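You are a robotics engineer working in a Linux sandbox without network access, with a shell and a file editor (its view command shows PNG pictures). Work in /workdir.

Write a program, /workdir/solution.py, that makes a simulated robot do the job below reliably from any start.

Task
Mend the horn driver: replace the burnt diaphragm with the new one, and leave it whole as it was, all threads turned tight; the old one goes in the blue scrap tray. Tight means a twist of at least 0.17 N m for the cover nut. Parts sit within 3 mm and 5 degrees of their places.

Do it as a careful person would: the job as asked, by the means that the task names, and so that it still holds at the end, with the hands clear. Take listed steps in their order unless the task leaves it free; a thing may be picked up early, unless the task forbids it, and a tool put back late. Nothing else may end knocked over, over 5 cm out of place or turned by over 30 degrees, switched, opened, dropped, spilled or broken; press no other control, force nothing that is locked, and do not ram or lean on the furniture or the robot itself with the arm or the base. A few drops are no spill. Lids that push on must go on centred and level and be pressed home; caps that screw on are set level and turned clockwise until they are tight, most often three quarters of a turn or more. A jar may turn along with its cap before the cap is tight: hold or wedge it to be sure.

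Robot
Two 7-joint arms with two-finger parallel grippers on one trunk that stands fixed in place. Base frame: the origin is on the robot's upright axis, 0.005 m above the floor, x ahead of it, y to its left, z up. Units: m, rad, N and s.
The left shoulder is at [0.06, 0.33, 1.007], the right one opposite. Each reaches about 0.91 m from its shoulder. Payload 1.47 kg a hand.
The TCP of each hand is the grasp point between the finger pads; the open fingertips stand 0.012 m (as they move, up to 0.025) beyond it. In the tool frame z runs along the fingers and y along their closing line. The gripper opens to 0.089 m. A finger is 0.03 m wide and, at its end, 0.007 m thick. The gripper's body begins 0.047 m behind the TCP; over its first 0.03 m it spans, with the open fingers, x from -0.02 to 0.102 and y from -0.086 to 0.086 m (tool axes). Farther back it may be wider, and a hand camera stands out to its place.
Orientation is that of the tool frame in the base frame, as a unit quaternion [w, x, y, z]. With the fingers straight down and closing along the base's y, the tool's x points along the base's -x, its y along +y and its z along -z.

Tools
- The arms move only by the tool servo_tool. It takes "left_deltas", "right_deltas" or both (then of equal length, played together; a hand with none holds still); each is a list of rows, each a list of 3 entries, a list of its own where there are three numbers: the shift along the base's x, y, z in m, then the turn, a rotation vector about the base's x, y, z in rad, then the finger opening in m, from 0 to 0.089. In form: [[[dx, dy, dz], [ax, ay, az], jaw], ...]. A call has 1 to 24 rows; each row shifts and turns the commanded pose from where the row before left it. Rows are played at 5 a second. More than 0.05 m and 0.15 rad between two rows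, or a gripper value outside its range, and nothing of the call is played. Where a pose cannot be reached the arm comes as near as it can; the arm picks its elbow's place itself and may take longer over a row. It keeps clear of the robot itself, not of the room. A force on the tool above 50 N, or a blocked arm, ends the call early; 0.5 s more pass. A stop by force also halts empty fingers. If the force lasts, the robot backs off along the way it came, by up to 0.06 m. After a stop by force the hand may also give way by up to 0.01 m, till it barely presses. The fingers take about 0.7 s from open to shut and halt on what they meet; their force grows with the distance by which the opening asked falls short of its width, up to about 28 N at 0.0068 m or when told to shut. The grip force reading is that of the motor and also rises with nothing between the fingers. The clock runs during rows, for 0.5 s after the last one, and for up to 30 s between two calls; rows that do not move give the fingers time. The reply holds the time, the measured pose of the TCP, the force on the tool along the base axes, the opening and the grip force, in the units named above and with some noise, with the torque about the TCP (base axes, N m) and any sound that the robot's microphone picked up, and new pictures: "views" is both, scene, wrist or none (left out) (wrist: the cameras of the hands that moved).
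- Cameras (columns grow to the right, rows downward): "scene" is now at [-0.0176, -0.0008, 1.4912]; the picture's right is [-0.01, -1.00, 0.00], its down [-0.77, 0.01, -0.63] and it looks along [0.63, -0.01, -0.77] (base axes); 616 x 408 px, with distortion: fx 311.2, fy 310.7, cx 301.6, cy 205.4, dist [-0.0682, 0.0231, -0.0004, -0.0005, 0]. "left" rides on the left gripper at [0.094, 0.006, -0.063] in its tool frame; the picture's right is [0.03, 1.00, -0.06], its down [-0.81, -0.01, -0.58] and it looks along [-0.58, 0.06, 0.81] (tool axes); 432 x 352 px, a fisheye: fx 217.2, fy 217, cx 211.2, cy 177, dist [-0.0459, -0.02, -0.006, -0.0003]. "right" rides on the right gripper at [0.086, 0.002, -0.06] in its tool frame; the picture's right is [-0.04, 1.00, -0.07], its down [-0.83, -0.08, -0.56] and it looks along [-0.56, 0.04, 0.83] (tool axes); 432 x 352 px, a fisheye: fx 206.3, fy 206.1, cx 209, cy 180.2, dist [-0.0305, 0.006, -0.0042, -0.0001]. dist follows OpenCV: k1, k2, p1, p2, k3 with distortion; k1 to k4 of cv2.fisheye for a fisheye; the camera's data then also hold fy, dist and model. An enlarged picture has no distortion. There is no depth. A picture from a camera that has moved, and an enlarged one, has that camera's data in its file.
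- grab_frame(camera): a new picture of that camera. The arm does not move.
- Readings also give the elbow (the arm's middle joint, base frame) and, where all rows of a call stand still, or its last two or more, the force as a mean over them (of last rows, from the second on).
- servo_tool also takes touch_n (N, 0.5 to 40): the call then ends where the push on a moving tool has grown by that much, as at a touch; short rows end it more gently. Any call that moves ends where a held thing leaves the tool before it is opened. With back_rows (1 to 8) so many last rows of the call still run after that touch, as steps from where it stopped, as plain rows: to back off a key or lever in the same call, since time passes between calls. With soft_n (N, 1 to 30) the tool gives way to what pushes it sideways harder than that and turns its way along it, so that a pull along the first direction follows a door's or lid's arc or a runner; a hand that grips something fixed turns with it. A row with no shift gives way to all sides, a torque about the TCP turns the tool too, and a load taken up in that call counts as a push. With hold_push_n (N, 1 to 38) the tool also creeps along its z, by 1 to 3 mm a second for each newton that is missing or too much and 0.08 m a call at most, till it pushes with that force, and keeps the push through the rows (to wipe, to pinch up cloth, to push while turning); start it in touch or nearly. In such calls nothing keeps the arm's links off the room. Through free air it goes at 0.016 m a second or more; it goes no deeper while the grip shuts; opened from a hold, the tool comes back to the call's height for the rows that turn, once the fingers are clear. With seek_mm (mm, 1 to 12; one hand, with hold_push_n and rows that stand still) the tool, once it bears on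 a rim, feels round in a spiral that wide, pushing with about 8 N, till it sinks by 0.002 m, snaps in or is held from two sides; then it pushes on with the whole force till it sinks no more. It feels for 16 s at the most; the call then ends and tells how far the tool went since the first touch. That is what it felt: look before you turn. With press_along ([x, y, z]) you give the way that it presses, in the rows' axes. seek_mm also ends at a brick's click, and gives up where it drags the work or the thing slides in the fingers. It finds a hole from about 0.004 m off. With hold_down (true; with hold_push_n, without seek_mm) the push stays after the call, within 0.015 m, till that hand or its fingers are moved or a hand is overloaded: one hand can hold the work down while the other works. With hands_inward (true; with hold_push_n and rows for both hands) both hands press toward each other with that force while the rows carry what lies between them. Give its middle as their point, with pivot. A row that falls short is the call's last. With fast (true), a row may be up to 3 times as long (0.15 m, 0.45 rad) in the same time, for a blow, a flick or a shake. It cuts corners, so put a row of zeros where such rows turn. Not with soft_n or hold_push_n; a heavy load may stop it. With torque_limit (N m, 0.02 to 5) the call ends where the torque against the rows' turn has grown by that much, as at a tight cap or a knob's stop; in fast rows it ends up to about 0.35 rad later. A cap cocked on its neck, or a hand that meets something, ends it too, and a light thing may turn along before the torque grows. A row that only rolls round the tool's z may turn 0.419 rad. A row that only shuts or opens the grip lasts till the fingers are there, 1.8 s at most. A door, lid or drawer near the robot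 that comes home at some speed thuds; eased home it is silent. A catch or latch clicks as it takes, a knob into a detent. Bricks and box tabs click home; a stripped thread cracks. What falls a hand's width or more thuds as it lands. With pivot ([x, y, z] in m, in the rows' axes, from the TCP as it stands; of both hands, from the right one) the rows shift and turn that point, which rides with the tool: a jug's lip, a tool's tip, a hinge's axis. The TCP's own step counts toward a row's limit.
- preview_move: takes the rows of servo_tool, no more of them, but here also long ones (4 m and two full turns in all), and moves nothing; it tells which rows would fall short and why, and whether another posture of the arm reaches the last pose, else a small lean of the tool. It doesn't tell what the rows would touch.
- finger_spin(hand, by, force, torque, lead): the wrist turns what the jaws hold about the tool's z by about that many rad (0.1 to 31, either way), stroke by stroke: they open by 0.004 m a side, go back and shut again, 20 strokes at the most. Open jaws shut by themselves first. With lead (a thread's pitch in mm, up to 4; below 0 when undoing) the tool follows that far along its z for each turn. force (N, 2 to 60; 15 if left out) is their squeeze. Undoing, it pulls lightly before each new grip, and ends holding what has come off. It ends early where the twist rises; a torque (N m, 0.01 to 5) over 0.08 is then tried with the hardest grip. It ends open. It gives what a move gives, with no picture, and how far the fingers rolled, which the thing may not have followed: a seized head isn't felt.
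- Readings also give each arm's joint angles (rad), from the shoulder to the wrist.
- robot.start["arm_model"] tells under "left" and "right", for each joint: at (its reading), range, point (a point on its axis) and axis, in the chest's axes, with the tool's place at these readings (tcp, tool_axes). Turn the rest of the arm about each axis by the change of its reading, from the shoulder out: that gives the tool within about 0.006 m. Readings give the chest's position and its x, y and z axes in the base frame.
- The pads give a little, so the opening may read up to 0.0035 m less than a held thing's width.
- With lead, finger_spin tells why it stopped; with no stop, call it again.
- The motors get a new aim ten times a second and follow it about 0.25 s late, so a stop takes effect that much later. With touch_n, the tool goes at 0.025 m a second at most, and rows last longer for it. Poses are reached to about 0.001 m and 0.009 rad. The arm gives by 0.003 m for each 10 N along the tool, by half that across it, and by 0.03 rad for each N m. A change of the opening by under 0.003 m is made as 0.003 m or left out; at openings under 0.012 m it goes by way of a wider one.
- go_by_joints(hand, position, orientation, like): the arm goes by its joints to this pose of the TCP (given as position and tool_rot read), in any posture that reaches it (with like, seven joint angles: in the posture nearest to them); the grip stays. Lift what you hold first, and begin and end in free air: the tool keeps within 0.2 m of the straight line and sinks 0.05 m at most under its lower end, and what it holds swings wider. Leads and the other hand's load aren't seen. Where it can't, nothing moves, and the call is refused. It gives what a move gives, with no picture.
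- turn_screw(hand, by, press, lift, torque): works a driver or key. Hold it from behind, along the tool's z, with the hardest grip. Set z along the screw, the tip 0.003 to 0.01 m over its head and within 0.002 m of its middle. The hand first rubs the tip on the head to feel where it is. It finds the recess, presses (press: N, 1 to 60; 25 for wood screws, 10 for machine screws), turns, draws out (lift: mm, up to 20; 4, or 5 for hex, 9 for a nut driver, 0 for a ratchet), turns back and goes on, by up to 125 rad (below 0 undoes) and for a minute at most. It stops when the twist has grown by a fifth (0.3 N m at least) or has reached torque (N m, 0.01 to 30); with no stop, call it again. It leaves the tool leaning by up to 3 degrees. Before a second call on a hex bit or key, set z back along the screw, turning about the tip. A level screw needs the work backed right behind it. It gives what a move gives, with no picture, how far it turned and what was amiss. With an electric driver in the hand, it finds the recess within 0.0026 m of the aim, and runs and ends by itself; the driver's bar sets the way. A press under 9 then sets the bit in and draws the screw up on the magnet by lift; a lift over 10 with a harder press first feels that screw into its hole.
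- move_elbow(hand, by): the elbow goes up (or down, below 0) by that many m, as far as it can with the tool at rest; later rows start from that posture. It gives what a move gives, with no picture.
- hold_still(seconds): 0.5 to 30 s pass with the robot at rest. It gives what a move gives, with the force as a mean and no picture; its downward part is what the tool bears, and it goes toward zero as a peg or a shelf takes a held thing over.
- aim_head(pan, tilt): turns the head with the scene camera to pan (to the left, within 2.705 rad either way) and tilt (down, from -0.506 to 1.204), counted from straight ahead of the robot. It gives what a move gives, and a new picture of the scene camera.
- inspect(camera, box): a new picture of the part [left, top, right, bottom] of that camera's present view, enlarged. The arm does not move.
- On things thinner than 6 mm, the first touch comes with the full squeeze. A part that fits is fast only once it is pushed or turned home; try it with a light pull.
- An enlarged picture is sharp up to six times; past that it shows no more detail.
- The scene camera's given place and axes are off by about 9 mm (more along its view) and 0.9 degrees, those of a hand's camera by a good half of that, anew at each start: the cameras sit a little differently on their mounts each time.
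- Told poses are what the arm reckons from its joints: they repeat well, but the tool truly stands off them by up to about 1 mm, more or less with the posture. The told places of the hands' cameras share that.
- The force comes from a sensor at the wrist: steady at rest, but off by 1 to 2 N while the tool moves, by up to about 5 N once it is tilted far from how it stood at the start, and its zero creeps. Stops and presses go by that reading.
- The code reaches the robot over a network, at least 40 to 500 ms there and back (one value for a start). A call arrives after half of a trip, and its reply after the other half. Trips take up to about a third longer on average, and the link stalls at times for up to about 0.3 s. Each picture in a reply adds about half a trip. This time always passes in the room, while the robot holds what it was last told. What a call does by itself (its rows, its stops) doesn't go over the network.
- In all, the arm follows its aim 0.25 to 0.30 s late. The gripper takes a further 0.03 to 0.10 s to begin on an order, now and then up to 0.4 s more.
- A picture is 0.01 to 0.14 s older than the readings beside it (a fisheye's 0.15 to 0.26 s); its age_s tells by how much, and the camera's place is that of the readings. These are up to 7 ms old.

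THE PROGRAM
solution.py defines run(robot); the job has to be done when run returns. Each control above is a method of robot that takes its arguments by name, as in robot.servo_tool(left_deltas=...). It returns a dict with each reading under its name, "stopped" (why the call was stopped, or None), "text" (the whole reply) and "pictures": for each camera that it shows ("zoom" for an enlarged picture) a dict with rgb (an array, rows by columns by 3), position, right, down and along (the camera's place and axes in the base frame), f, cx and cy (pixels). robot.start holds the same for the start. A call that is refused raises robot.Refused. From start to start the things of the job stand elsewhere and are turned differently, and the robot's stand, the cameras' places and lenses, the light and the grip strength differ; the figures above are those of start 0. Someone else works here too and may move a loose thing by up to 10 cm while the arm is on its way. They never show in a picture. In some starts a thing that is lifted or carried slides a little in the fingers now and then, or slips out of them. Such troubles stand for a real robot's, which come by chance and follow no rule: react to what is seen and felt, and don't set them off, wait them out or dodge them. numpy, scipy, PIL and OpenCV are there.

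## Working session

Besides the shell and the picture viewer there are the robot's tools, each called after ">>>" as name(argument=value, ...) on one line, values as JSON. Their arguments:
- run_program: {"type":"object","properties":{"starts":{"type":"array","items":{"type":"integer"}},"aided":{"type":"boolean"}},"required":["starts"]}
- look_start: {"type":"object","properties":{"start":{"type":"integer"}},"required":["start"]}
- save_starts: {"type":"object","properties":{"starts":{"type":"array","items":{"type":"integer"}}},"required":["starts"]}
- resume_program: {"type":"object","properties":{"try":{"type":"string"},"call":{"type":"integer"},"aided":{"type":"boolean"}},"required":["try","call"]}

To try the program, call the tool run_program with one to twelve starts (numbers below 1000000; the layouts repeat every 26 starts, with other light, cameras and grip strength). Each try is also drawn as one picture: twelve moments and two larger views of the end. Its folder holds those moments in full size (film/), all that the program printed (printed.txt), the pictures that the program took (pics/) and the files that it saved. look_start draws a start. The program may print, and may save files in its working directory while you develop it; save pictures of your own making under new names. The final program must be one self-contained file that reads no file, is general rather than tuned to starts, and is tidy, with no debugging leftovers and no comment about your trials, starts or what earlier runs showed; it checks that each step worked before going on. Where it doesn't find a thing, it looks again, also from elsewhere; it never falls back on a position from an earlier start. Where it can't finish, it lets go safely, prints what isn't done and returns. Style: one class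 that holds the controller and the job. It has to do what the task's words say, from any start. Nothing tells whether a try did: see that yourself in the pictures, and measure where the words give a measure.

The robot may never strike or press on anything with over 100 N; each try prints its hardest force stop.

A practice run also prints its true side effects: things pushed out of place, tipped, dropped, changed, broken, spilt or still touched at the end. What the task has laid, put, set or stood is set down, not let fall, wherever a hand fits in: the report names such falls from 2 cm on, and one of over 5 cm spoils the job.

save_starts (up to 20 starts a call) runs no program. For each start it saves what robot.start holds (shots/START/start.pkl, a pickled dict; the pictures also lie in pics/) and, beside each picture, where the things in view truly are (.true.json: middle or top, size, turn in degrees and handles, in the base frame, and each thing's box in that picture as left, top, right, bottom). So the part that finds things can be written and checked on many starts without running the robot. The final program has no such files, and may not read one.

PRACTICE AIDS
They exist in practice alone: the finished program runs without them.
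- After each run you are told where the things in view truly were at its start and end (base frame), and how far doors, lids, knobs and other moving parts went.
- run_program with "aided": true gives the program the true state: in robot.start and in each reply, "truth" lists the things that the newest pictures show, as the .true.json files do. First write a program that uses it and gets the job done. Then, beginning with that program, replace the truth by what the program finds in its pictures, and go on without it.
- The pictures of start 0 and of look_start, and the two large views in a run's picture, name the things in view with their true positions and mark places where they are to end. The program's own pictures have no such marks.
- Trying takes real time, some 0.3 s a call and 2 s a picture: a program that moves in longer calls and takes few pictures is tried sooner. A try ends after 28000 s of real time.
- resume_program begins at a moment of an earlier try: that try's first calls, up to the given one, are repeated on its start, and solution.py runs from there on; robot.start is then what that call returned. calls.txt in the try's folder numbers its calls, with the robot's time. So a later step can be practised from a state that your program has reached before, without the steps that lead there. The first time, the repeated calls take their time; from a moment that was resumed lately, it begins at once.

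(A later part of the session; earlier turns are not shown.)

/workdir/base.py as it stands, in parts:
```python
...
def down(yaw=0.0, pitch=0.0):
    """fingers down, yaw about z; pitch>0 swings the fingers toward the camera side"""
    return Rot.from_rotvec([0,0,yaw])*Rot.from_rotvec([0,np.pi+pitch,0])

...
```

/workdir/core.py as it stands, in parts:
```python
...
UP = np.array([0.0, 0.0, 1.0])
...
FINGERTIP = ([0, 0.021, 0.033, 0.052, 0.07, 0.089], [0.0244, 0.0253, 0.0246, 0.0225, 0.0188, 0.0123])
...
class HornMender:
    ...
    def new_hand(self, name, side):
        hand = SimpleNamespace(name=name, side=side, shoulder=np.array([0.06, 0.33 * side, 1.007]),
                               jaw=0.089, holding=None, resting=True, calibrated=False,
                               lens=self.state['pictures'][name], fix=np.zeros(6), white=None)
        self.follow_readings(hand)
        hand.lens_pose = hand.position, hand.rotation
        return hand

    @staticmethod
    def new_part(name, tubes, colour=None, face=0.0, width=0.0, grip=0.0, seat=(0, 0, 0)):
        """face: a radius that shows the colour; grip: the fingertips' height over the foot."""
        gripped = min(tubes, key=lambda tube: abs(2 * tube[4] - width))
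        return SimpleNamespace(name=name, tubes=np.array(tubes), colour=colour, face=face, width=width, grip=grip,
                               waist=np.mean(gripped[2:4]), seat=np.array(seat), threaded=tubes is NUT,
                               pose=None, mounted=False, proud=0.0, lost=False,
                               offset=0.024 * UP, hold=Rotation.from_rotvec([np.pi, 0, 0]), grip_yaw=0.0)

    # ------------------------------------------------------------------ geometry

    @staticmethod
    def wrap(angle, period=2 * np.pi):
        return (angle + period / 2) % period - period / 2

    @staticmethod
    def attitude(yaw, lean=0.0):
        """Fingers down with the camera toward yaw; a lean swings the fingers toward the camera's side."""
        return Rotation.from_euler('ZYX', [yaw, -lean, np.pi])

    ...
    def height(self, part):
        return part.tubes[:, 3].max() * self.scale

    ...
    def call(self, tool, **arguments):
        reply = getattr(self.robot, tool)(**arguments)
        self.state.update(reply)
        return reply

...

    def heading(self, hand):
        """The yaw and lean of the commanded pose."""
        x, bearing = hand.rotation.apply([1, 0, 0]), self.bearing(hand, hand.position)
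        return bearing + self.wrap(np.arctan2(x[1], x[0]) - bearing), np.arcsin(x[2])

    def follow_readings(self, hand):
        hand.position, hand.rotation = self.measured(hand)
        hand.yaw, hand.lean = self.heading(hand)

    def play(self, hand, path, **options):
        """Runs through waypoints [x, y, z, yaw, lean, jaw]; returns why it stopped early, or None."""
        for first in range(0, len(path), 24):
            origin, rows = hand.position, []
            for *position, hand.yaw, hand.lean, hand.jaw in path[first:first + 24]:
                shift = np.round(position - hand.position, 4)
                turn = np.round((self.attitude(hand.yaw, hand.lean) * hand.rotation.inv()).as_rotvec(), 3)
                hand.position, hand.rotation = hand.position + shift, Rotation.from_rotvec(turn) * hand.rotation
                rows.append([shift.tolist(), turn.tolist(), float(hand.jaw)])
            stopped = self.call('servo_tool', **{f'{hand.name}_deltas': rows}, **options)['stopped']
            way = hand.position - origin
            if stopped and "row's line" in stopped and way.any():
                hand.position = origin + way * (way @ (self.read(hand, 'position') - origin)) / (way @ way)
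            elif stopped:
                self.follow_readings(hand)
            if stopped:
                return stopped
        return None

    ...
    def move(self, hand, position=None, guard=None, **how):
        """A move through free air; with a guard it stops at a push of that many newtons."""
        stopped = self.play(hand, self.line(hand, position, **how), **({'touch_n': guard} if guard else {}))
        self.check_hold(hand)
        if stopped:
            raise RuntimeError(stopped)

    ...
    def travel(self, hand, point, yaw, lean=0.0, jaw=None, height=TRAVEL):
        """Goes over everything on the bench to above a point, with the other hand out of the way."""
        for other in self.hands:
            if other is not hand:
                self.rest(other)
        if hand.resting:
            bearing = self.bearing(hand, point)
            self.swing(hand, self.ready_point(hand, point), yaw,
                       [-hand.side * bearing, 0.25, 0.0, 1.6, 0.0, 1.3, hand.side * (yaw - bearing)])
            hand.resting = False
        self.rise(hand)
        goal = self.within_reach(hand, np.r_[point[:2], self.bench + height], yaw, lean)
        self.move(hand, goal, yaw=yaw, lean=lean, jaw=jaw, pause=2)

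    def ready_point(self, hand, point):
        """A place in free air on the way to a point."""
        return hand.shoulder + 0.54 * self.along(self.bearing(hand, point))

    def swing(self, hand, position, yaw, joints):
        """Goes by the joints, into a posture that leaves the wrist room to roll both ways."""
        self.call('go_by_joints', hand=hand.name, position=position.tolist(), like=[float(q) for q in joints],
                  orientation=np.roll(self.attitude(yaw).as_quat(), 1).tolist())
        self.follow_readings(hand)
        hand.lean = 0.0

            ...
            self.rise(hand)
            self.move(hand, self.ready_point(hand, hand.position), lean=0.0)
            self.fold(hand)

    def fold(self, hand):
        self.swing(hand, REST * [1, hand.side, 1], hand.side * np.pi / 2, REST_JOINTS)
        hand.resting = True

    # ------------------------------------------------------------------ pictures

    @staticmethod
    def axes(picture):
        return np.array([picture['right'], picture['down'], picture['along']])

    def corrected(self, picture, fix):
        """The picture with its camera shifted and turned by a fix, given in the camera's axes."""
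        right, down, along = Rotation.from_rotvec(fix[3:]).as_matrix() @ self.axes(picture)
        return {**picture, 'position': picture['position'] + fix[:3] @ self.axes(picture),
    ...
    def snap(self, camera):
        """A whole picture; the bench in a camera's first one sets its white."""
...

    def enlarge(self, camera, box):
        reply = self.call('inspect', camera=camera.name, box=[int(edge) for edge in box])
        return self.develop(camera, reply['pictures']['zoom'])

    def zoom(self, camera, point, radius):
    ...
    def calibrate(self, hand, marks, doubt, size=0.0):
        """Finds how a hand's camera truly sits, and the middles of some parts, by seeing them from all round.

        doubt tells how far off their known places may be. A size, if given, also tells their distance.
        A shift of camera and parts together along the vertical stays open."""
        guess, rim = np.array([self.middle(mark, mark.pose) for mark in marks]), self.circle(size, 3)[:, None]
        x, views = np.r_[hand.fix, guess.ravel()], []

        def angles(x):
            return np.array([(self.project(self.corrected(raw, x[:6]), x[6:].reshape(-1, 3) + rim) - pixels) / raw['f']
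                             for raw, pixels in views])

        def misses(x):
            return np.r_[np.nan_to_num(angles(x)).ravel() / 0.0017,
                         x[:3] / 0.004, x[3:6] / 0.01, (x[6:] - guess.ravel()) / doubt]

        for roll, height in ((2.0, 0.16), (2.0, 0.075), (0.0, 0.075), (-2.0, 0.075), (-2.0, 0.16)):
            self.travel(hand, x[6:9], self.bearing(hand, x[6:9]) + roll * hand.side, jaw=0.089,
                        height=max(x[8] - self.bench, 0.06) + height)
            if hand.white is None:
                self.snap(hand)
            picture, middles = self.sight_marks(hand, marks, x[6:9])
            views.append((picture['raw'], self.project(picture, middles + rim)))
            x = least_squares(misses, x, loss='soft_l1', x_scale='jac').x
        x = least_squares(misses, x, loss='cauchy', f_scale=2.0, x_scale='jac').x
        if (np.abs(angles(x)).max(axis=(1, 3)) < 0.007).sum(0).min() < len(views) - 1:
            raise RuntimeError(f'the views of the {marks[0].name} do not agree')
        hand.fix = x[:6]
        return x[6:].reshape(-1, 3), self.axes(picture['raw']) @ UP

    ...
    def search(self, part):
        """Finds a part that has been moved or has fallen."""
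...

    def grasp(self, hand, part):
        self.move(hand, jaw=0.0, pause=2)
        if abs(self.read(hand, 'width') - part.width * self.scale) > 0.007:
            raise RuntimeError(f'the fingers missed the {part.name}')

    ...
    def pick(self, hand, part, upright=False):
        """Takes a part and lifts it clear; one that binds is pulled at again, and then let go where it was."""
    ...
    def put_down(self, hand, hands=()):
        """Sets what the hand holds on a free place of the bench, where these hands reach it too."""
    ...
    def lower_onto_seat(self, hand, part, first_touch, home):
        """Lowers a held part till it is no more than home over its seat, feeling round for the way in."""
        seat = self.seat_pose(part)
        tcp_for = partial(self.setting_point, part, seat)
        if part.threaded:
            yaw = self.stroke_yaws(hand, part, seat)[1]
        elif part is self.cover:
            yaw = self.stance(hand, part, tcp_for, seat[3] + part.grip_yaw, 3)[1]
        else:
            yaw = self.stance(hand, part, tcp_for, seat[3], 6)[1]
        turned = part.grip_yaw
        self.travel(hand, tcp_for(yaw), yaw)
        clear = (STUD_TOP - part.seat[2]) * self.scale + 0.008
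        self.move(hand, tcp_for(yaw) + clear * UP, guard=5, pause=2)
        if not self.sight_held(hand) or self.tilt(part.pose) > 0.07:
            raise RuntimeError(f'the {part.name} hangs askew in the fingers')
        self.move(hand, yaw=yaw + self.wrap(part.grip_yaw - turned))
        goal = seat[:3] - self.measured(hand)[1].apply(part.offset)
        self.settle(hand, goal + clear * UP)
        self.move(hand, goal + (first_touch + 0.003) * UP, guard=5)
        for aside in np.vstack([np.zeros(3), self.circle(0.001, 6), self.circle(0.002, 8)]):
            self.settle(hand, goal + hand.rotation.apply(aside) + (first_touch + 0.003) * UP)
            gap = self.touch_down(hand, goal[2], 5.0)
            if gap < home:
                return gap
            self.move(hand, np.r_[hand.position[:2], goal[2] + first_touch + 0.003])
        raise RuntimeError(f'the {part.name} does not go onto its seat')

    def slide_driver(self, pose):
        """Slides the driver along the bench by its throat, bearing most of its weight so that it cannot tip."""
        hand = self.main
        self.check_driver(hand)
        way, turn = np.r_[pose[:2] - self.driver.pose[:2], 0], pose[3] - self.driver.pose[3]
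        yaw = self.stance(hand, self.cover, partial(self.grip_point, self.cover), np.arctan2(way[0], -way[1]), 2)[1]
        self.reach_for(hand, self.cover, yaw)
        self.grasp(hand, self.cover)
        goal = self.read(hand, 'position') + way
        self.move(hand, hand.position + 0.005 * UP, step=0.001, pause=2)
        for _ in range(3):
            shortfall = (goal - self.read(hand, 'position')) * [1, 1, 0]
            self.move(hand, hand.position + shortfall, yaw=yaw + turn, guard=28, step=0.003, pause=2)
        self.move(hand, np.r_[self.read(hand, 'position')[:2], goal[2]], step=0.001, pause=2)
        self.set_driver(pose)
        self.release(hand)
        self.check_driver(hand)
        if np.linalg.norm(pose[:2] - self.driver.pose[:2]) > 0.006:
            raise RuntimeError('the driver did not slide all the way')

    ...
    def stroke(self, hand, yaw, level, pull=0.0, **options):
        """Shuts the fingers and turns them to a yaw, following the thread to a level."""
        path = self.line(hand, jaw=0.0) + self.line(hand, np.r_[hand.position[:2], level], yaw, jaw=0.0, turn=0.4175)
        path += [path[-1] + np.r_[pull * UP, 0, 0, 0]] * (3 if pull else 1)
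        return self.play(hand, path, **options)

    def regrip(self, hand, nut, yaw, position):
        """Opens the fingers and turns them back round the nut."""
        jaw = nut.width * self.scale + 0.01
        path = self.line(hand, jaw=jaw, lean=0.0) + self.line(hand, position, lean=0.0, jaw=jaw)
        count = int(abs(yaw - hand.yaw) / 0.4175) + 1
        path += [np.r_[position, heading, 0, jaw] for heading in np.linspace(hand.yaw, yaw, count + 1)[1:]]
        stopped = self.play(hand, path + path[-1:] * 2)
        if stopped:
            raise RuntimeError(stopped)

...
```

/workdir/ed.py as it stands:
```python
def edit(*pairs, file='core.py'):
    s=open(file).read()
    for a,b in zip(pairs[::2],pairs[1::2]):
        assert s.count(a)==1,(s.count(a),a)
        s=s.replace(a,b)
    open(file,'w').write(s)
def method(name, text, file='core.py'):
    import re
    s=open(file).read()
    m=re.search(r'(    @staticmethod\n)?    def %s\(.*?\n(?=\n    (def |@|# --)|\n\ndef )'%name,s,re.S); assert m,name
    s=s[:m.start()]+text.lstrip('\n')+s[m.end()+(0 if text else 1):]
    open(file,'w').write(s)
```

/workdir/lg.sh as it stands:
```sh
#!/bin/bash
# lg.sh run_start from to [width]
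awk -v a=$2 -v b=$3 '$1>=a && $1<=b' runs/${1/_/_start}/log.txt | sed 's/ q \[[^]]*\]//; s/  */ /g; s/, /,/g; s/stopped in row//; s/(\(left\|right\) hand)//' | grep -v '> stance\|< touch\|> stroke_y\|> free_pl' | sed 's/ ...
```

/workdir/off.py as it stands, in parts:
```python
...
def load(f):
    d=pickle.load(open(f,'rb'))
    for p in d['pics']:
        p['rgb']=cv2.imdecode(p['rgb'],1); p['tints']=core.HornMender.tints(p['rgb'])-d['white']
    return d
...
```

```bash
cd /workdir && ./lg.sh 033_64 259 364 170 | grep -v "^ *\[" | grep -v "\. l [13] {}" | grep -v "> touch" | cut -c1-130 | head -90
```

```text
 259 537.6 SETBACK lower_onto_seat RuntimeError('the new diaphragm does not go onto its seat')
 259 537.6 > make_safe
 260 539.4 . l 6 {'touch_n': 18} [0.6041,0.3306,0.8599] F [0.4,-0.6,-0.4] w 0.0505 27.8 
 260 539.4 > put_down left
 260 539.4 < free_place [0.615 0.155 0.7673]
 260 539.4 < stance ((8.268096022656813e-05),(-0.592202244771995),(0.0))
 261 540.4 . l 2 {} [0.6035,0.3302,0.9071] F [0.2,-0.4,-0.9] w 0.0505 27.6 
 262 542.4 . l 7 {} [0.6146,0.1555,0.9074] F [0.2,-0.7,-0.3] w 0.0505 27.1 
 263 547.2 . l 3 {'touch_n': 4.0} [0.6147,0.1555,0.8016] F [-0.1,-0.6,-0.1] w 0.0505 28.1 
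 264 550.7 . l 19 {'touch_n': 3.0} [0.6143,0.1553,0.7906] F [-0.1,-0.2,0.2] w 0.0505 27.9  14 : the force on the tool changed by a
 265 551.9 . l 2 {} [0.6143,0.1553,0.7905] F [0.2,-0.4,-0.1] w 0.06 0.0 
 266 553.3 . l 4 {} [0.615,0.156,0.8203] F [0.3,-0.6,-0.7] w 0.06 0.1 
 266 553.3 > check_driver left
 268 556.5 . l 7 {} [0.5771,0.3465,0.9271] F [0.2,-0.6,-0.1] w 0.0887 0.0 
 269 556.5 fit#46 check_driver magnet (0,1,3) [ 0.602 0.3298 0.7673 -0.589 0. 0. ] score 0.73 err [0. 0.8 0.3] tilt 0
 269 556.5 > pick left new diaphragm
 269 556.5 < stance ((8.189225349415868e-05),(-0.592202244771995),0.0)
 270 559.2 . l 7 {} [0.6145,0.1546,0.9074] F [0.2,-0.5,-0.4] w 0.0648 0.1 
 271 564.2 . l 5 {'touch_n': 6} [0.6147,0.1544,0.8082] F [0.3,-0.6,0.0] w 0.0648 0.1 
 272 564.2 fit#47 sight new diaphragm (0,1) [ 0.6139 0.1556 0.7673 -0.182 0. 0. ] score 0.66 err [-0.1 -0.4 0.3] tilt 0
 274 567.8 . l 8 {'touch_n': 6} [0.6138,0.1551,0.7915] F [0.0,-0.4,0.1] w 0.0648 0.1 
 276 571.0 . l 6 {'touch_n': 14} [0.6142,0.1556,0.8165] F [0.2,-0.5,-0.3] w 0.0505 27.3 
 276 571.0 > lower_onto_seat left new diaphragm 0.003 0.0016
 276 571.0 < stance ((0.006492199860656059),(0.4581778995492645),0.0)
 278 575.1 . l 11 {} [0.6016,0.33,0.9075] F [0.2,-0.5,-0.2] w 0.0505 27.5 
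 279 577.3 . l 3 {'touch_n': 5} [0.6017,0.3295,0.8769] F [0.4,-0.7,-0.2] w 0.0505 27.1 
 279 577.3 > sight_held left
 280 577.3 fit#48 sight_held new diaphragm (0,1,2,4,5) [0.6024 0.3299 0.8577 0.8688 0.0011 0.0048] score 0.69 err [ 1.4 -0.1 0.7] 
 280 577.3 < sight_held True
 283 581.6 . l 1 {'touch_n': 5} [0.6015,0.3295,0.8368] F [0.4,-0.7,-0.1] w 0.0505 27.0 
 285 584.7 . l 14 {'touch_n': 5.0} [0.6017,0.3293,0.8351] F [0.2,-0.7,0.7] w 0.0505 27.5  7 : the force on the tool changed by as 
 288 588.8 . l 14 {'touch_n': 5.0} [0.6028,0.3297,0.8351] F [0.4,-0.6,0.3] w 0.0505 27.0  8 : the force on the tool changed by as 
 291 592.6 . l 14 {'touch_n': 5.0} [0.6025,0.3285,0.8351] F [0.2,-0.8,0.0] w 0.0505 26.3  6 : the force on the tool changed by as 
 294 596.4 . l 14 {'touch_n': 5.0} [0.602,0.3285,0.8352] F [0.1,-0.4,0.1] w 0.0505 27.2  6 : the force on the tool changed by as m
 297 600.3 . l 14 {'touch_n': 5.0} [0.6009,0.3293,0.8349] F [0.3,-0.7,0.2] w 0.0505 26.4  7 : the force on the tool changed by as 
 301 605.4 . l 14 {'touch_n': 5.0} [0.6006,0.3301,0.8351] F [0.1,-1.1,0.6] w 0.0505 26.7  7 : the force on the tool changed by as 
 305 610.5 . l 14 {'touch_n': 5.0} [0.6009,0.3304,0.8351] F [-0.1,-0.7,0.3] w 0.0505 26.8  7 : the force on the tool changed by as
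 309 615.8 . l 13 {'touch_n': 5.0} [0.603,0.3305,0.835] F [0.0,-0.6,0.2] w 0.0505 26.9  7 : the force on the tool changed by as mu
 312 619.7 . l 14 {'touch_n': 5.0} [0.6031,0.3292,0.8352] F [0.6,-0.8,0.2] w 0.0505 26.9  7 : the force on the tool changed by as 
 315 623.5 . l 14 {'touch_n': 5.0} [0.6023,0.3278,0.835] F [0.6,-0.6,0.1] w 0.0505 26.9  6 : the force on the tool changed by as m
 318 627.4 . l 14 {'touch_n': 5.0} [0.6007,0.3275,0.8349] F [0.5,-0.4,0.3] w 0.0505 26.7  7 : the force on the tool changed by as 
 321 631.5 . l 14 {'touch_n': 5.0} [0.5994,0.3283,0.835] F [0.5,-0.4,0.4] w 0.0505 26.6  8 : the force on the tool changed by as m
 324 635.5 . l 14 {'touch_n': 5.0} [0.5994,0.3303,0.835] F [0.6,-0.2,0.2] w 0.0505 27.0  7 : the force on the tool changed by as m
 327 639.6 . l 14 {'touch_n': 5.0} [0.6005,0.3314,0.835] F [0.1,-0.5,-0.1] w 0.0505 27.0  7 : the force on the tool changed by as 
 331 644.7 . l 14 {'touch_n': 5.0} [0.602,0.3313,0.8349] F [-0.1,-0.6,0.3] w 0.0505 26.7  7 : the force on the tool changed by as 
 332 645.5 SETBACK lower_onto_seat RuntimeError('the new diaphragm does not go onto its seat')
 332 645.5 > make_safe
 333 647.3 . l 6 {'touch_n': 18} [0.6021,0.3311,0.8572] F [0.0,-0.6,-0.6] w 0.0505 26.7 
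 333 647.3 > put_down left
 333 647.3 < free_place [0.615 0.155 0.7673]
 333 647.3 < stance ((0.0005842655402099776),(0.45774051615683925),(0.0))
 334 648.4 . l 2 {} [0.6019,0.3313,0.9075] F [0.2,-0.8,-0.1] w 0.0505 27.1 
 335 650.4 . l 7 {} [0.6142,0.1543,0.9073] F [0.3,-0.3,0.0] w 0.0505 27.3 
 336 655.2 . l 3 {'touch_n': 4.0} [0.6135,0.1547,0.8016] F [0.3,-0.5,0.0] w 0.0505 27.2 
 337 658.5 . l 19 {'touch_n': 3.0} [0.6142,0.1548,0.7904] F [0.7,-0.5,0.3] w 0.0505 26.7  13 : the force on the tool changed by as
 338 659.7 . l 2 {} [0.6142,0.1548,0.7904] F [0.3,-0.5,0.2] w 0.0595 0.3 
 339 661.2 . l 4 {} [0.6139,0.1546,0.8206] F [0.4,-0.7,-0.3] w 0.0595 0.1 
 339 661.2 > check_driver left
 341 664.4 . l 7 {} [0.575,0.3167,0.927] F [0.4,-0.3,-0.2] w 0.0885 0.1 
 342 664.4 fit#49 check_driver magnet (0,1,3) [ 0.6019 0.3295 0.7673 -0.588 0. 0. ] score 0.76 err [-0.1 0.5 0.3] tilt 0
 342 664.4 > pick left new diaphragm
 342 664.4 < stance ((0.0005820183538858756),(0.45774051615683914),0.0)
 343 667.2 . l 7 {} [0.6147,0.1548,0.907] F [0.3,-0.5,-0.1] w 0.0645 0.0 
 344 672.1 . l 5 {'touch_n': 6} [0.6146,0.1553,0.8081] F [0.4,-0.7,-0.1] w 0.0645 0.1 
 345 672.1 fit#50 sight new diaphragm (0,1) [0.6138 0.1544 0.7673 0.8708 0. 0. ] score 0.67 err [ 0.8 -0.6 0.3] tilt 0
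 347 675.7 . l 8 {'touch_n': 6} [0.6139,0.1544,0.7916] F [0.2,-0.7,-0.2] w 0.0645 0.0 
 349 678.9 . l 6 {'touch_n': 14} [0.6137,0.1548,0.8162] F [0.2,-0.6,-0.4] w 0.0505 28.0 
 349 678.9 > lower_onto_seat left new diaphragm 0.003 0.0016
 349 678.9 < stance ((0.0003444749257820646),(-0.5879578021594174),0.0)
 351 682.9 . l 11 {} [0.6018,0.3298,0.9078] F [0.1,-0.7,-0.5] w 0.0505 28.0 
 352 685.1 . l 3 {'touch_n': 5} [0.6016,0.3297,0.877] F [-0.1,-0.6,-0.2] w 0.0505 27.2 
 352 685.1 > sight_held left
 353 685.1 fit#51 sight_held new diaphragm (0,1,2,4,5) [ 0.6023 0.3289 0.8534 -0.1757 0.0033 0.0035] score 0.68 err [ 1.3 -1.1 1.4
 353 685.1 fit#52 sight_held new diaphragm (0,1) [ 0.6018 0.3291 0.8526 -0.1757 0. 0. ] score 0.59 err [ 0.8 -0.9 0.6] tilt 0
 353 685.1 < sight_held True
 356 689.5 . l 1 {'touch_n': 5} [0.6015,0.3304,0.8423] F [0.5,-0.7,-0.7] w 0.0505 27.3 
 358 693.3 . l 14 {'touch_n': 5.0} [0.6022,0.3301,0.8365] F [0.1,-0.7,0.6] w 0.0505 28.4  10 : the force on the tool changed by as
 358 693.3 < lower_onto_seat 0.0003400154629739083
 359 694.5 . l 2 {} [0.6021,0.3301,0.8365] F [0.1,-0.6,0.1] w 0.06 0.0 
 360 695.9 . l 4 {} [0.6017,0.3303,0.8669] F [0.4,-0.9,-0.6] w 0.06 0.1 
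 361 695.9 fit#53 check_seated new diaphragm (0,1,4,5) [ 0.6016 0.3303 0.8118 -0.588 0.012 0.0189] score 0.76 err [-0.4 0.3 -0.2] 
 361 695.9 > check_driver left
 362 697.3 . l 2 {} [0.6018,0.3302,0.9079] F [0.3,-0.8,-0.3] w 0.06 0.1 
 364 698.5 fit#54 check_driver magnet (0,1,3) [ 0.602 0.3293 0.7673 -0.5894 0. 0. ] score 0.80 err [0. 0.3 0.3] tilt 0
 364 698.5 ===== fit the spacer ring
 364 698.5 > check_driver left
```

```bash
cd /workdir && ./lg.sh 033_83 275 480 170 | grep -v "^ *\[" | grep -v "\. l [13] {}" | grep -v "stance\|check_dr" | cut -c1-130 | head -150
```

```text
 275 596.4 . l 7 {} [0.5887,-0.1063,0.9011] F [0.1,0.1,0.2] w 0.0628 0.0 
 276 601.4 . l 5 {'touch_n': 6} [0.589,-0.1054,0.8024] F [-0.1,0.2,0.6] w 0.0628 0.1 
 277 601.4 fit#62 sight new diaphragm (0,1) [ 0.5889 -0.1069 0.7602 0. 0. 0. ] score 0.81 err [0.9 1.1 0.2] tilt 0
 280 606.1 . l 8 {'touch_n': 6} [0.589,-0.1065,0.7844] F [-0.2,-0.2,0.5] w 0.0628 0.2 
 282 609.4 . l 6 {'touch_n': 14} [0.5893,-0.1065,0.81] F [0.2,0.3,0.1] w 0.0499 27.9 
 282 609.4 > lower_onto_seat left new diaphragm 0.003 0.0016
 284 614.4 . l 15 {} [0.6491,0.0474,0.9001] F [-0.1,-0.1,0.0] w 0.0496 26.9 
 285 616.6 . l 3 {'touch_n': 5} [0.6491,0.0467,0.8685] F [0.0,-0.1,0.4] w 0.0496 27.4 
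 285 616.6 > sight_held left
 286 616.6 fit#63 sight_held new diaphragm (0,1,2,4,5) [ 0.6489 0.0466 0.8493 -4.713 -0.0049 0.0026] score 0.68 err [ 60.9 154.6 8
 286 616.6 < sight_held True
 290 622.0 . l 1 {'touch_n': 5} [0.6489,0.0466,0.8291] F [0.0,0.0,0.1] w 0.0496 26.7 
 291 623.2 > touch_down left 0.8228 5.0
 292 625.0 . l 13 {'touch_n': 5.0} [0.6494,0.0465,0.827] F [0.0,-0.3,0.6] w 0.0496 27.2  6 : the force on the tool changed by as m
 294 627.0 > touch_down left 0.8228 5.0
 295 629.0 . l 13 {'touch_n': 5.0} [0.6503,0.0457,0.8271] F [-0.1,0.0,0.7] w 0.0496 26.7  7 : the force on the tool changed by as 
 297 630.9 > touch_down left 0.8228 5.0
 298 632.7 . l 13 {'touch_n': 5.0} [0.649,0.0455,0.827] F [0.2,0.2,0.8] w 0.0496 27.2  6 : the force on the tool changed by as muc
 300 634.6 > touch_down left 0.8228 5.0
 301 636.4 . l 13 {'touch_n': 5.0} [0.6486,0.0462,0.8271] F [0.0,0.2,0.3] w 0.0496 27.0  6 : the force on the tool changed by as m
 303 638.3 > touch_down left 0.8228 5.0
 304 640.1 . l 13 {'touch_n': 5.0} [0.6488,0.0472,0.827] F [0.2,0.2,0.5] w 0.0496 27.3  6 : the force on the tool changed by as mu
 310 646.8 > touch_down left 0.8228 5.0
 311 648.7 . l 13 {'touch_n': 5.0} [0.6499,0.047,0.8271] F [0.5,-0.3,0.3] w 0.0496 26.8  7 : the force on the tool changed by as m
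 317 655.4 > touch_down left 0.8228 5.0
 318 657.6 . l 14 {'touch_n': 5.0} [0.6509,0.0466,0.827] F [0.0,-0.1,0.8] w 0.0496 26.5  8 : the force on the tool changed by as m
 320 659.5 > touch_down left 0.8228 5.0
 321 661.8 . l 13 {'touch_n': 5.0} [0.651,0.0445,0.8271] F [0.1,0.2,0.8] w 0.0496 26.5  7 : the force on the tool changed by as mu
 323 663.9 > touch_down left 0.8228 5.0
 324 665.7 . l 13 {'touch_n': 5.0} [0.6491,0.0443,0.8269] F [-0.1,0.2,1.0] w 0.0496 27.5  6 : the force on the tool changed by as 
 326 667.6 > touch_down left 0.8228 5.0
 327 669.5 . l 13 {'touch_n': 5.0} [0.6482,0.0448,0.827] F [0.3,0.1,0.4] w 0.0496 26.7  7 : the force on the tool changed by as mu
 329 671.5 > touch_down left 0.8228 5.0
 330 673.5 . l 13 {'touch_n': 5.0} [0.6475,0.0469,0.8269] F [-0.5,0.2,0.9] w 0.0496 27.0  7 : the force on the tool changed by as 
 336 680.2 > touch_down left 0.8228 5.0
 337 682.0 . l 13 {'touch_n': 5.0} [0.6485,0.0486,0.8269] F [-0.3,0.0,1.0] w 0.0496 27.1  6 : the force on the tool changed by as 
 340 685.1 > touch_down left 0.8228 5.0
 341 687.0 . l 13 {'touch_n': 5.0} [0.6496,0.049,0.827] F [-0.1,0.3,0.5] w 0.0496 26.7  6 : the force on the tool changed by as mu
 343 688.9 > touch_down left 0.8228 5.0
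 344 690.7 . l 13 {'touch_n': 5.0} [0.6508,0.0481,0.827] F [0.1,-0.1,0.4] w 0.0496 27.3  6 : the force on the tool changed by as m
 348 695.0 > touch_down left 0.8228 5.0
 349 696.9 . l 13 {'touch_n': 5.0} [0.6514,0.047,0.827] F [0.0,0.1,0.5] w 0.0496 26.6  6 : the force on the tool changed by as muc
 350 697.6 SETBACK lower_onto_seat RuntimeError('the new diaphragm does not go onto its seat')
 350 697.6 > make_safe
 351 699.4 . l 6 {'touch_n': 18} [0.6509,0.047,0.8496] F [-0.1,0.0,0.1] w 0.0496 27.1 
 351 699.4 > put_down left
 351 699.4 < free_place [ 0.555 -0.01 0.7602]
 352 700.5 . l 2 {} [0.6509,0.046,0.9003] F [-0.2,0.1,-0.5] w 0.0496 26.7 
 353 702.8 . l 9 {} [0.5547,-0.0092,0.8998] F [0.3,0.1,0.0] w 0.0496 27.0 
 354 707.6 . l 3 {'touch_n': 4.0} [0.5548,-0.0099,0.7946] F [-0.1,0.4,0.1] w 0.0496 26.9 
 354 707.6 > touch_down left 0.7828
 355 711.3 . l 20 {'touch_n': 3.0} [0.5552,-0.0099,0.7833] F [0.1,0.5,0.5] w 0.0496 26.7  16 : the force on the tool changed by as
 356 712.5 . l 2 {} [0.5552,-0.0099,0.7833] F [-0.1,0.5,0.1] w 0.0588 0.0 
 357 713.9 . l 4 {} [0.555,-0.0098,0.8133] F [-0.1,0.2,0.0] w 0.0588 0.0 
 359 716.8 . l 5 {} [0.6189,0.0495,0.9199] F [-0.2,0.1,0.0] w 0.0888 0.1 
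 360 716.8 > pick left new diaphragm
 361 719.2 . l 5 {} [0.5548,-0.0099,0.8995] F [-0.1,0.3,0.2] w 0.0636 0.1 
 362 724.1 . l 5 {'touch_n': 6} [0.5545,-0.0097,0.8008] F [-0.2,0.0,0.4] w 0.0636 0.1 
 363 724.1 fit#65 sight new diaphragm (0,1) [ 0.5551 -0.0101 0.7602 -3.9276 0. 0. ] score 0.75 err [-32.9 97.9 0.2] tilt 0
 369 732.5 . l 8 {'touch_n': 6} [0.555,-0.0099,0.7842] F [-0.3,0.1,0.1] w 0.0636 0.0 
 371 735.8 . l 6 {'touch_n': 14} [0.5545,-0.0097,0.8093] F [-0.5,0.1,0.0] w 0.0496 28.1 
 371 735.8 > lower_onto_seat left new diaphragm 0.003 0.0016
 373 739.6 . l 9 {} [0.6483,0.0467,0.9002] F [-0.1,0.0,-0.1] w 0.0496 27.7 
 374 741.9 . l 3 {'touch_n': 5} [0.6483,0.0465,0.8682] F [-0.1,0.0,0.0] w 0.0496 28.0 
 374 741.9 > sight_held left
 375 741.9 fit#66 sight_held new diaphragm (0,1,2,4,5) [ 0.6487 0.0463 0.8443 -4.7086 0.0044 0.0003] score 0.67 err [ 60.7 154.3 8
 375 741.9 fit#67 sight_held new diaphragm (0,1) [ 0.6487 0.0462 0.8443 -4.7086 0. 0. ] score 0.66 err [ 60.7 154.2 84.3] tilt 0
 375 741.9 < sight_held True
 378 746.2 . l 1 {'touch_n': 5} [0.6483,0.0468,0.833] F [0.3,0.2,-0.1] w 0.0496 27.9 
 379 747.4 > touch_down left 0.8276 5.0
 380 750.1 . l 13 {'touch_n': 5.0} [0.6489,0.0471,0.8281] F [0.8,0.2,0.8] w 0.0496 28.0  11 : the force on the tool changed by as 
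 380 750.1 < lower_onto_seat 0.0005210754601226997
 381 751.3 . l 2 {} [0.6489,0.0471,0.8281] F [-0.1,0.3,0.1] w 0.0592 0.1 
 382 752.6 . l 4 {} [0.648,0.0472,0.8582] F [-0.1,0.1,0.1] w 0.0592 0.2 
 383 752.6 fit#68 check_seated new diaphragm (0,1,4,5) [0.649 0.047 0.8037 0.171 0.0037 0.0036] score 0.84 err [ 61. 155. 43.7] ti
 384 754.0 . l 2 {} [0.648,0.0466,0.9001] F [0.1,0.0,0.1] w 0.0592 0.0 
 386 755.2 ===== fit the spacer ring
 388 757.4 > pick left spacer ring
 389 760.0 . l 5 {} [0.6001,0.1649,0.9001] F [-0.4,-0.1,0.2] w 0.0628 0.0 
 390 765.2 . l 5 {'touch_n': 6} [0.6002,0.165,0.7971] F [-0.1,0.0,0.3] w 0.0628 0.1 
 391 765.2 fit#71 sight spacer ring (0,1) [0.6002 0.1649 0.7602 0.4327 0. 0. ] score 0.67 err [-0.8 0.9 0.2] tilt 0
 393 768.6 . l 7 {'touch_n': 6} [0.6,0.1655,0.7846] F [-0.2,0.1,0.2] w 0.0628 0.1 
 395 771.9 . l 6 {'touch_n': 14} [0.6002,0.1657,0.8099] F [-0.2,-0.1,-0.1] w 0.0496 27.5 
 395 771.9 > lower_onto_seat left spacer ring 0.004 0.0016
 397 775.5 . l 11 {} [0.6441,0.0568,0.9004] F [-0.2,0.3,0.3] w 0.0 20.1  9 : the held thing left the tool; the comman
 397 775.5 SETBACK lower_onto_seat RuntimeError('the spacer ring slipped out of the fingers')
 397 775.5 > make_safe
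 398 776.4 . l 2 {} [0.644,0.0568,0.9003] F [-0.2,0.4,0.2] w 0.0079 0.0 
 399 777.8 . l 4 {} [0.644,0.057,0.9307] F [-0.3,0.1,-0.2] w 0.0079 0.0 
 399 777.8 > search spacer ring
 400 779.8 . l 7 {} [0.6625,0.0491,1.0001] F [-0.4,-0.2,0.3] w 0.0888 0.0 
 401 779.8 fit#72 search spacer ring (0,1) [0.6435 0.0959 0.8037 1.3966 0. 0. ] score 0.77 err [ 43.5 -67.1 -70.3] tilt 0
 401 779.8 > examine left spacer ring [0.6435 0.0959 0.8073]
 402 785.4 . l 22 {} [0.6327,0.1132,0.9104] F [-0.1,0.2,0.3] w 0.0888 0.1 
 404 789.2 . l 16 {} [0.6627,0.1023,0.9099] F [-0.2,0.1,0.2] w 0.0888 0.2 
 405 789.2 fit#73 examine spacer ring (0,1,2,4,5) [ 0.6445 0.0936 0.8123 1.3966 -0.1475 0.2884] score 0.74 err [-0.5 0.6 12.3] til
 405 789.2 < examine [ 0.6445 0.0936 0.8123 1.3966 -0.1475 0.2884]
 405 789.2 > pick left spacer ring
 406 797.4 . l 5 {} [0.6517,0.0975,0.9003] F [0.0,-0.1,0.2] w 0.0628 0.1 
 407 800.5 . l 4 {'touch_n': 6} [0.6512,0.097,0.8477] F [-0.3,0.0,0.5] w 0.0628 0.0 
 409 803.6 . l 7 {'touch_n': 6} [0.6514,0.0973,0.8351] F [-0.2,0.2,0.4] w 0.0628 0.1 
 411 806.8 . l 6 {'touch_n': 14} [0.6513,0.0972,0.861] F [-0.2,-0.1,0.0] w 0.0504 27.8 
 411 806.8 > put_down left 
 411 806.8 < free_place [0.6 0.165 0.7602]
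 413 811.0 . l 6 {} [0.601,0.1659,0.8997] F [-0.3,-0.1,0.2] w 0.0504 28.4 
 414 815.7 . l 3 {'touch_n': 4.0} [0.6012,0.1657,0.7961] F [-0.5,0.0,0.3] w 0.0504 28.0 
 414 815.7 > touch_down left 0.7847
 415 819.4 . l 20 {'touch_n': 3.0} [0.6008,0.1654,0.7848] F [-0.1,-0.1,0.8] w 0.0504 27.6  16 : the force on the tool changed by a
 416 820.8 . l 2 {} [0.6009,0.1653,0.7848] F [0.0,-0.2,0.2] w 0.0592 0.0 
 417 822.4 . l 4 {} [0.6015,0.1656,0.8146] F [0.0,0.2,0.1] w 0.0592 0.1 
 417 822.4 > search spacer ring
 419 826.1 . l 10 {} [0.6196,0.159,1.0003] F [0.1,0.2,0.3] w 0.0888 0.1 
 420 826.1 fit#74 search spacer ring (0,1) [0.6004 0.1649 0.7602 1.66 0. 0. ] score 0.91 err [0.4 1.9 0.2] tilt 0
 420 826.1 > examine left spacer ring [0.6004 0.1649 0.7639]
 421 831.6 . l 22 {} [0.5891,0.1813,0.9098] F [-0.2,0.2,0.3] w 0.0888 0.1 
 423 835.6 . l 16 {} [0.6196,0.1728,0.91] F [-0.1,0.2,0.1] w 0.0888 0.0 
 424 835.6 fit#75 examine spacer ring (0,1,2,4,5) [ 0.6003 0.1646 0.7605 1.66 0.0019 -0.0007] score 0.70 err [0.3 1.6 0.5] tilt 0
 424 835.6 < examine [ 0.6003 0.1646 0.7605 1.66 0.0019 -0.0007]
 425 843.0 . l 6 {} [0.6214,0.0345,0.9202] F [-0.1,0.0,0.2] w 0.0888 0.1 
 426 843.0 > pick left spacer ring
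 427 845.8 . l 6 {} [0.6008,0.165,0.8997] F [-0.1,0.4,0.3] w 0.0628 0.0 
 428 850.9 . l 5 {'touch_n': 6} [0.601,0.1644,0.7971] F [0.1,0.2,0.4] w 0.0628 0.0 
 429 850.9 fit#77 sight spacer ring (0,1) [0.6004 0.1648 0.7602 1.66 0. 0. ] score 0.67 err [0.4 1.8 0.2] tilt 0
 433 856.7 . l 7 {'touch_n': 6} [0.6005,0.1641,0.7846] F [0.0,0.0,0.1] w 0.0628 0.1 
 435 860.0 . l 6 {'touch_n': 14} [0.6,0.1645,0.8093] F [-0.4,0.1,0.1] w 0.0499 27.8 
 435 860.0 > lower_onto_seat left spacer ring 0.004 0.0016
 436 861.3 SETBACK lower_onto_seat RuntimeError('the spacer ring slipped out of the fingers')
 436 861.3 > make_safe
 437 862.5 . l 2 {} [0.5996,0.1647,0.8999] F [0.0,0.0,0.3] w 0.0221 0.1 
 438 863.9 . l 4 {} [0.5993,0.1649,0.9298] F [0.0,0.2,0.4] w 0.0221 0.1 
 438 863.9 > search spacer ring
 439 866.4 . l 10 {} [0.6185,0.1592,0.9999] F [0.2,0.1,-0.1] w 0.0888 0.1 
 440 866.4 fit#78 search spacer ring (0,1) [0.6066 0.1211 0.7602 1.6581 0. 0. ] score 0.75 err [0.6 1.1 0.2] tilt 180
 440 866.4 > examine left spacer ring [0.6066 0.1211 0.7639]
 441 871.7 . l 21 {} [0.5953,0.1381,0.9097] F [0.0,0.4,0.3] w 0.0888 0.0 
 443 875.5 . l 16 {} [0.6254,0.1273,0.9103] F [-0.1,0.0,0.4] w 0.0888 0.0 
 444 875.5 fit#79 examine spacer ring (0,1,2,4,5) [0.6063 0.1207 0.7597 1.6581 0.0004 0.0003] score 0.69 err [ 0.3 0.7 -0.3] tilt 
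 444 875.5 < examine [0.6063 0.1207 0.7597 1.6581 0.0004 0.0003]
 445 882.7 . l 5 {} [0.6205,0.0363,0.9198] F [0.0,0.3,0.3] w 0.0888 0.1 
 446 882.7 > pick left spacer ring
 447 887.7 . l 17 {} [0.6065,0.1204,0.9002] F [0.1,0.3,0.2] w 0.0636 0.0 
 448 892.8 . l 5 {'touch_n': 6} [0.6065,0.1203,0.7972] F [0.1,0.3,0.3] w 0.0636 0.1 
 449 892.8 fit#81 sight spacer ring (0,1) [0.6065 0.1215 0.7602 1.6581 0. 0. ] score 0.53 err [0.5 1.5 0.2] tilt 180
 451 896.2 . l 7 {'touch_n': 6} [0.6067,0.1213,0.7847] F [-0.1,-0.1,0.4] w 0.0636 0.0 
 453 899.4 . l 6 {'touch_n': 14} [0.6063,0.1209,0.8096] F [0.1,0.1,-0.1] w 0.0499 27.6 
 453 899.4 > lower_onto_seat left spacer ring 0.004 0.0016
 455 904.8 . l 18 {} [0.6496,0.0468,0.9001] F [0.2,0.4,0.1] w 0.0499 28.3 
 456 907.0 . l 3 {'touch_n': 5} [0.6489,0.0464,0.869] F [0.0,0.2,0.2] w 0.0499 27.7 
 456 907.0 > sight_held left
 457 907.0 fit#82 sight_held spacer ring (0,1,2,4,5) [ 0.6485 0.0464 0.8431 -0.3355 0.0085 -0.0535] score 0.64 err [ 42.5 -73.6 -3
```

```bash
cd /workdir && python3 - <<'EOF'
import pickle, cv2, numpy as np
ims=[]
for n in (75,77,79,81):
    d=pickle.load(open('runs/033_start83/f%03d.pkl'%n,'rb'))
    for p in d['pics'][-1:]:
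        im=cv2.imdecode(p['rgb'],1)[...,::-1]
        h,w=im.shape[:2]; s=480/max(h,w); im=cv2.resize(im,None,fx=s,fy=s,interpolation=cv2.INTER_CUBIC)
        c=np.zeros((480,480,3),np.uint8); c[:im.shape[0],:im.shape[1]]=im; ims.append(c)
    print([t for t in d['truth'] if 'ring' in t['name']])
cv2.imwrite('m.png',np.vstack([np.hstack(ims[:2]),np.hstack(ims[2:])]))
EOF
```

```text
[{'name': 'spacer ring', 'centre': [0.6, 0.163, 0.763], 'size': [0.052, 0.052, 0.007], 'yaw': -6.0, 'tilt': 0, 'foot_top_z': [0.76, 0.767]}]
[{'name': 'spacer ring', 'centre': [0.6, 0.163, 0.763], 'size': [0.052, 0.052, 0.007], 'yaw': -6.0, 'tilt': 0, 'foot_top_z': [0.76, 0.767]}]
[{'name': 'spacer ring', 'centre': [0.606, 0.12, 0.763], 'size': [0.052, 0.052, 0.007], 'yaw': 48.0, 'tilt': 180, 'foot_top_z': [0.76, 0.767]}]
[{'name': 'spacer ring', 'centre': [0.606, 0.12, 0.763], 'size': [0.052, 0.052, 0.007], 'yaw': 48.0, 'tilt': 180, 'foot_top_z': [0.76, 0.767]}]
```

View /workdir/m.png

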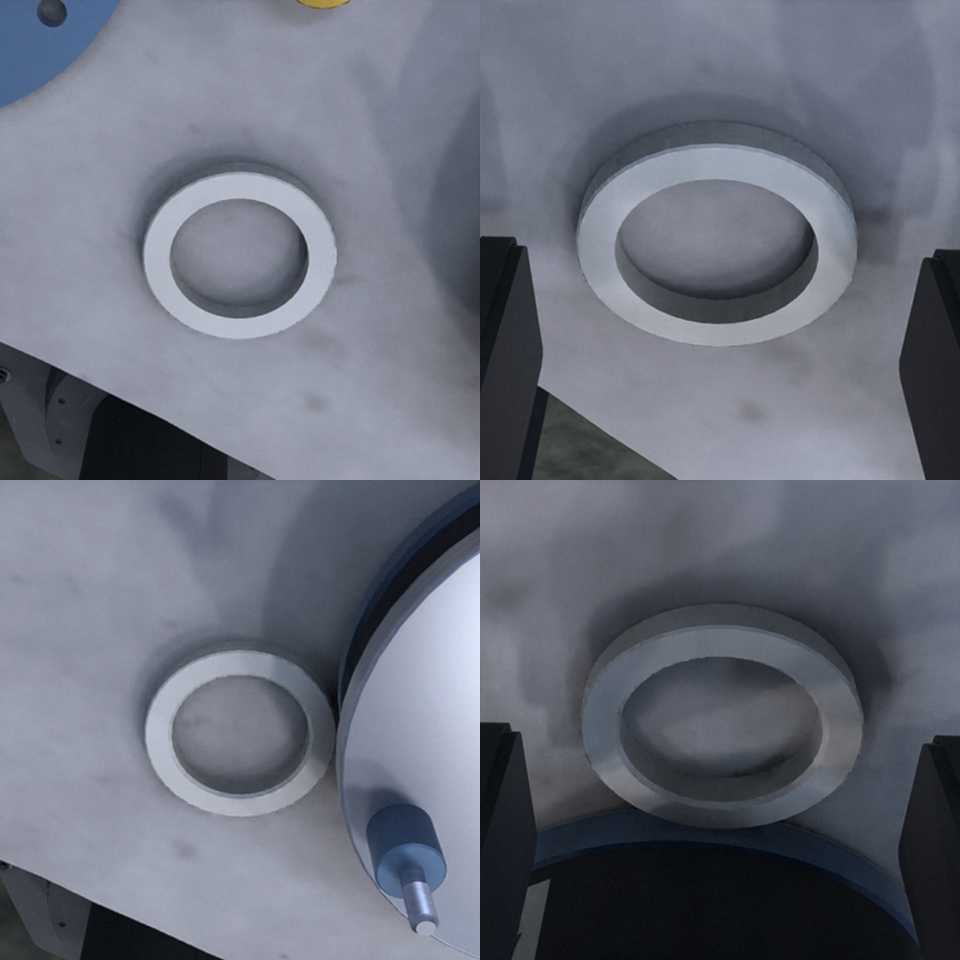

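```bash
cd /workdir && cat > p23.py <<'EOF'
from ed import *
method('attitude', '''
    @staticmethod
    def attitude(yaw, lean=0.0, bank=0.0):
        """Fingers down with the camera toward yaw; a lean swings them toward the camera's side, a bank to its left."""
        return Rotation.from_euler('ZYX', [yaw, -lean, np.pi + bank])
''')
method('heading', '''
    def heading(self, hand):
        """The yaw, lean and bank of the commanded pose."""
        (yaw, pitch, roll), bearing = hand.rotation.as_euler('ZYX'), self.bearing(hand, hand.position)
        return bearing + self.wrap(yaw - bearing), -pitch, self.wrap(roll - np.pi)
''')
method('line', '''
    def line(self, hand, position=None, yaw=None, lean=None, bank=0.0, jaw=None, step=0.04, turn=0.13, pause=0):
        """Waypoints along a straight line; what is None stays as it is."""
        start = np.r_[hand.position, self.heading(hand), hand.jaw if jaw is None else jaw]
        goal = np.r_[hand.position if position is None else position, hand.yaw if yaw is None else yaw,
                     hand.lean if lean is None else lean, bank, start[6]]
        way = goal - start
        count = int(np.ceil(max(np.linalg.norm(way[:3]) / step, (np.hypot(*way[3:5]) + abs(way[5])) / turn, 1)))
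        return [start + way * k / count for k in range(1, count + 1)] + [goal] * pause
''')
edit('''        hand.yaw, hand.lean = self.heading(hand)''','''        hand.yaw, hand.lean, _ = self.heading(hand)''',
'[x, y, z, yaw, lean, jaw]; returns','[x, y, z, yaw, lean, bank, jaw]; returns',
'for *position, hand.yaw, hand.lean, hand.jaw in','for *position, hand.yaw, hand.lean, bank, hand.jaw in',
'self.attitude(hand.yaw, hand.lean) * hand.rotation.inv()','self.attitude(hand.yaw, hand.lean, bank) * hand.rotation.inv()',
'np.r_[pull * UP, 0, 0, 0]]','np.r_[pull * UP, 0, 0, 0, 0]]',
'np.r_[position, heading, 0, jaw]','np.r_[position, heading, 0, 0, jaw]',
'''        if hand.resting:
            bearing = self.bearing(hand, point)
            self.swing(hand, self.ready_point(hand, point), yaw,
                       [-hand.side * bearing, 0.25, 0.0, 1.6, 0.0, 1.3, hand.side * (yaw - bearing)])
            hand.resting = False
''','''        self.unfold(hand, point, yaw)
''',
'''    # ------------------------------------------------------------------ pictures
''','''    def unfold(self, hand, point, yaw):
        if hand.resting:
            bearing = self.bearing(hand, point)
            self.swing(hand, self.ready_point(hand, point), yaw,
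                       [-hand.side * bearing, 0.25, 0.0, 1.6, 0.0, 1.3, hand.side * (yaw - bearing)])
            hand.resting = False

    # ------------------------------------------------------------------ pictures
''',
'''    def grasp(self, hand, part):
        self.move(hand, jaw=0.0, pause=2)''','''    def grasp(self, hand, part, bank=0.0):
        self.move(hand, bank=bank, jaw=0.0, pause=2)''',
'''    def slide_driver(self, pose):''','''    def turn_over(self, part):
        """Passes a flat part to the other hand, which takes it from its other face and sets it down."""
        def face(hand, back, **how):
            out = self.height(part) / 2 + np.interp(part.width * self.scale, *FINGERTIP) + back
            self.move(hand, meeting + [0, hand.side * out, 0], yaw=0.0, bank=-hand.side * np.pi / 2, pause=2, **how)

        giver, taker = sorted(self.hands, key=lambda hand: hand is not self.main)
        meeting, jaw = np.array([0.62, 0.0, self.bench + 0.2]), part.width * self.scale + 0.016
        self.pick(giver, part, upright=True)
        self.travel(giver, meeting + [0, 0.1 * giver.side, 0], 0.0, height=0.2)
        face(giver, part.grip - self.height(part), lean=1.4)
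        self.unfold(taker, meeting + [0, 0.3 * taker.side, 0], 0.0)
        face(taker, 0.06, jaw=jaw)
        face(taker, -0.001 - self.height(part), guard=6)
        self.grasp(taker, part, -taker.side * np.pi / 2)
        giver.holding, taker.holding = None, part
        face(giver, part.grip - self.height(part), jaw=jaw)
        face(giver, 0.1)
        self.put_down(taker)

    def slide_driver(self, pose):''',
'''            if hand.white is None:
                self.snap(hand)
''','',
'''    def enlarge(self, camera, box):
''','''    def enlarge(self, camera, box):
        if camera.white is None:
            self.snap(camera)
''',
'''        self.move(hand, yaw=yaw + self.wrap(part.grip_yaw - turned))
''','''        if not part.threaded and part.offset[2] < np.interp(part.width * self.scale, *FINGERTIP):
            raise RuntimeError(f'the {part.name} has slid up between the fingers')
        self.move(hand, yaw=yaw + self.wrap(part.grip_yaw - turned))
''')
EOF
python3 p23.py && cat core.py dev.py > solution.py && cat >> solution.py <<'EOF'
RESUME=('033_start83/s0386.pkl','fit the spacer ring','''
g=s.grasp
def gg(h,p,bank=0.0,g=g,s=s):
    g(h,p,bank)
    if bank: s.call('inspect',camera='scene',box=[150,60,450,260])
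s.grasp=gg
s.turn_over(s.ring); del s.grasp; s.search(s.ring)''')
STOP_AFTER='fit the spacer'
EOF
python3 - <<'EOF'
import pickle,glob
d=pickle.load(open(sorted(glob.glob('/workdir/shots/*/start.pkl'))[0],'rb'))
m=d['arm_model']['left']
print([j['range'] for j in (m['joints'] if 'joints' in m else m)])
EOF
```

```text
Traceback (most recent call last):
  File "<stdin>", line 4, in <module>
TypeError: string indices must be integers, not 'str'
```

>>> resume_program(try="033_start83", call=386, aided=true)

```text
start 83: the program ran to its end; ended at 772 s after 9 calls; force stops 0; side effects: none; picture: runs/034_start83/film.png
truly, at the start (base frame, m): horn driver magnet middle [0.659, 0.04, 0.798], turned -78.0 degrees; new diaphragm middle [0.645, -0.096, 0.767], turned 175.0 degrees; throat cover middle [0.659, 0.04, 0.832], turned -78.0 degrees; cover nut middle [0.709, 0.051, 0.834], turned 94.0 degrees; cover nut middle [0.625, 0.078, 0.835], turned 158.0 degrees; cover nut middle [0.643, -0.009, 0.833], turned 19.0 degrees; blue scrap tray top [0.61, -0.234, 0.764], turned -82.0 degrees; blue scrap tray middle [0.61, -0.234, 0.771], turned -82.0 degrees; green capacitor middle [0.702, -0.235, 0.77], turned -45.0 degrees
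truly, at the end (base frame, m): 
RuntimeError: the spacer ring slipped out of the fingers
```

```bash
cd /workdir && grep "=====" runs/033_start80/log.txt | grep fit; grep "=====" runs/033_start60/log.txt | grep fit; python3 - <<'EOF'
import pickle,glob
d=pickle.load(open(sorted(glob.glob('/workdir/shots/*/start.pkl'))[0],'rb'))
print(d['arm_model']['left']['range'])
EOF
```

```text
 184  476.1  ===== fit the new diaphragm
 209  518.3  ===== fit the spacer ring
 238  570.8  ===== fit the cover
 211  514.2  ===== fit the new diaphragm
 239  562.2  ===== fit the spacer ring
 265  610.6  ===== fit the cover
[[-3.05433, 3.05433], [-2.02458, 2.05949], [-3.05433, 3.05433], [-0.05236, 3.15905], [-3.05433, 3.05433], [-1.65806, 3.10669], [-3.05433, 3.05433]]
```

```bash
cd /workdir && sed -i "s#033_start83/s0386.pkl#033_start80/s0209.pkl#" solution.py
```

```text
(no output)
```

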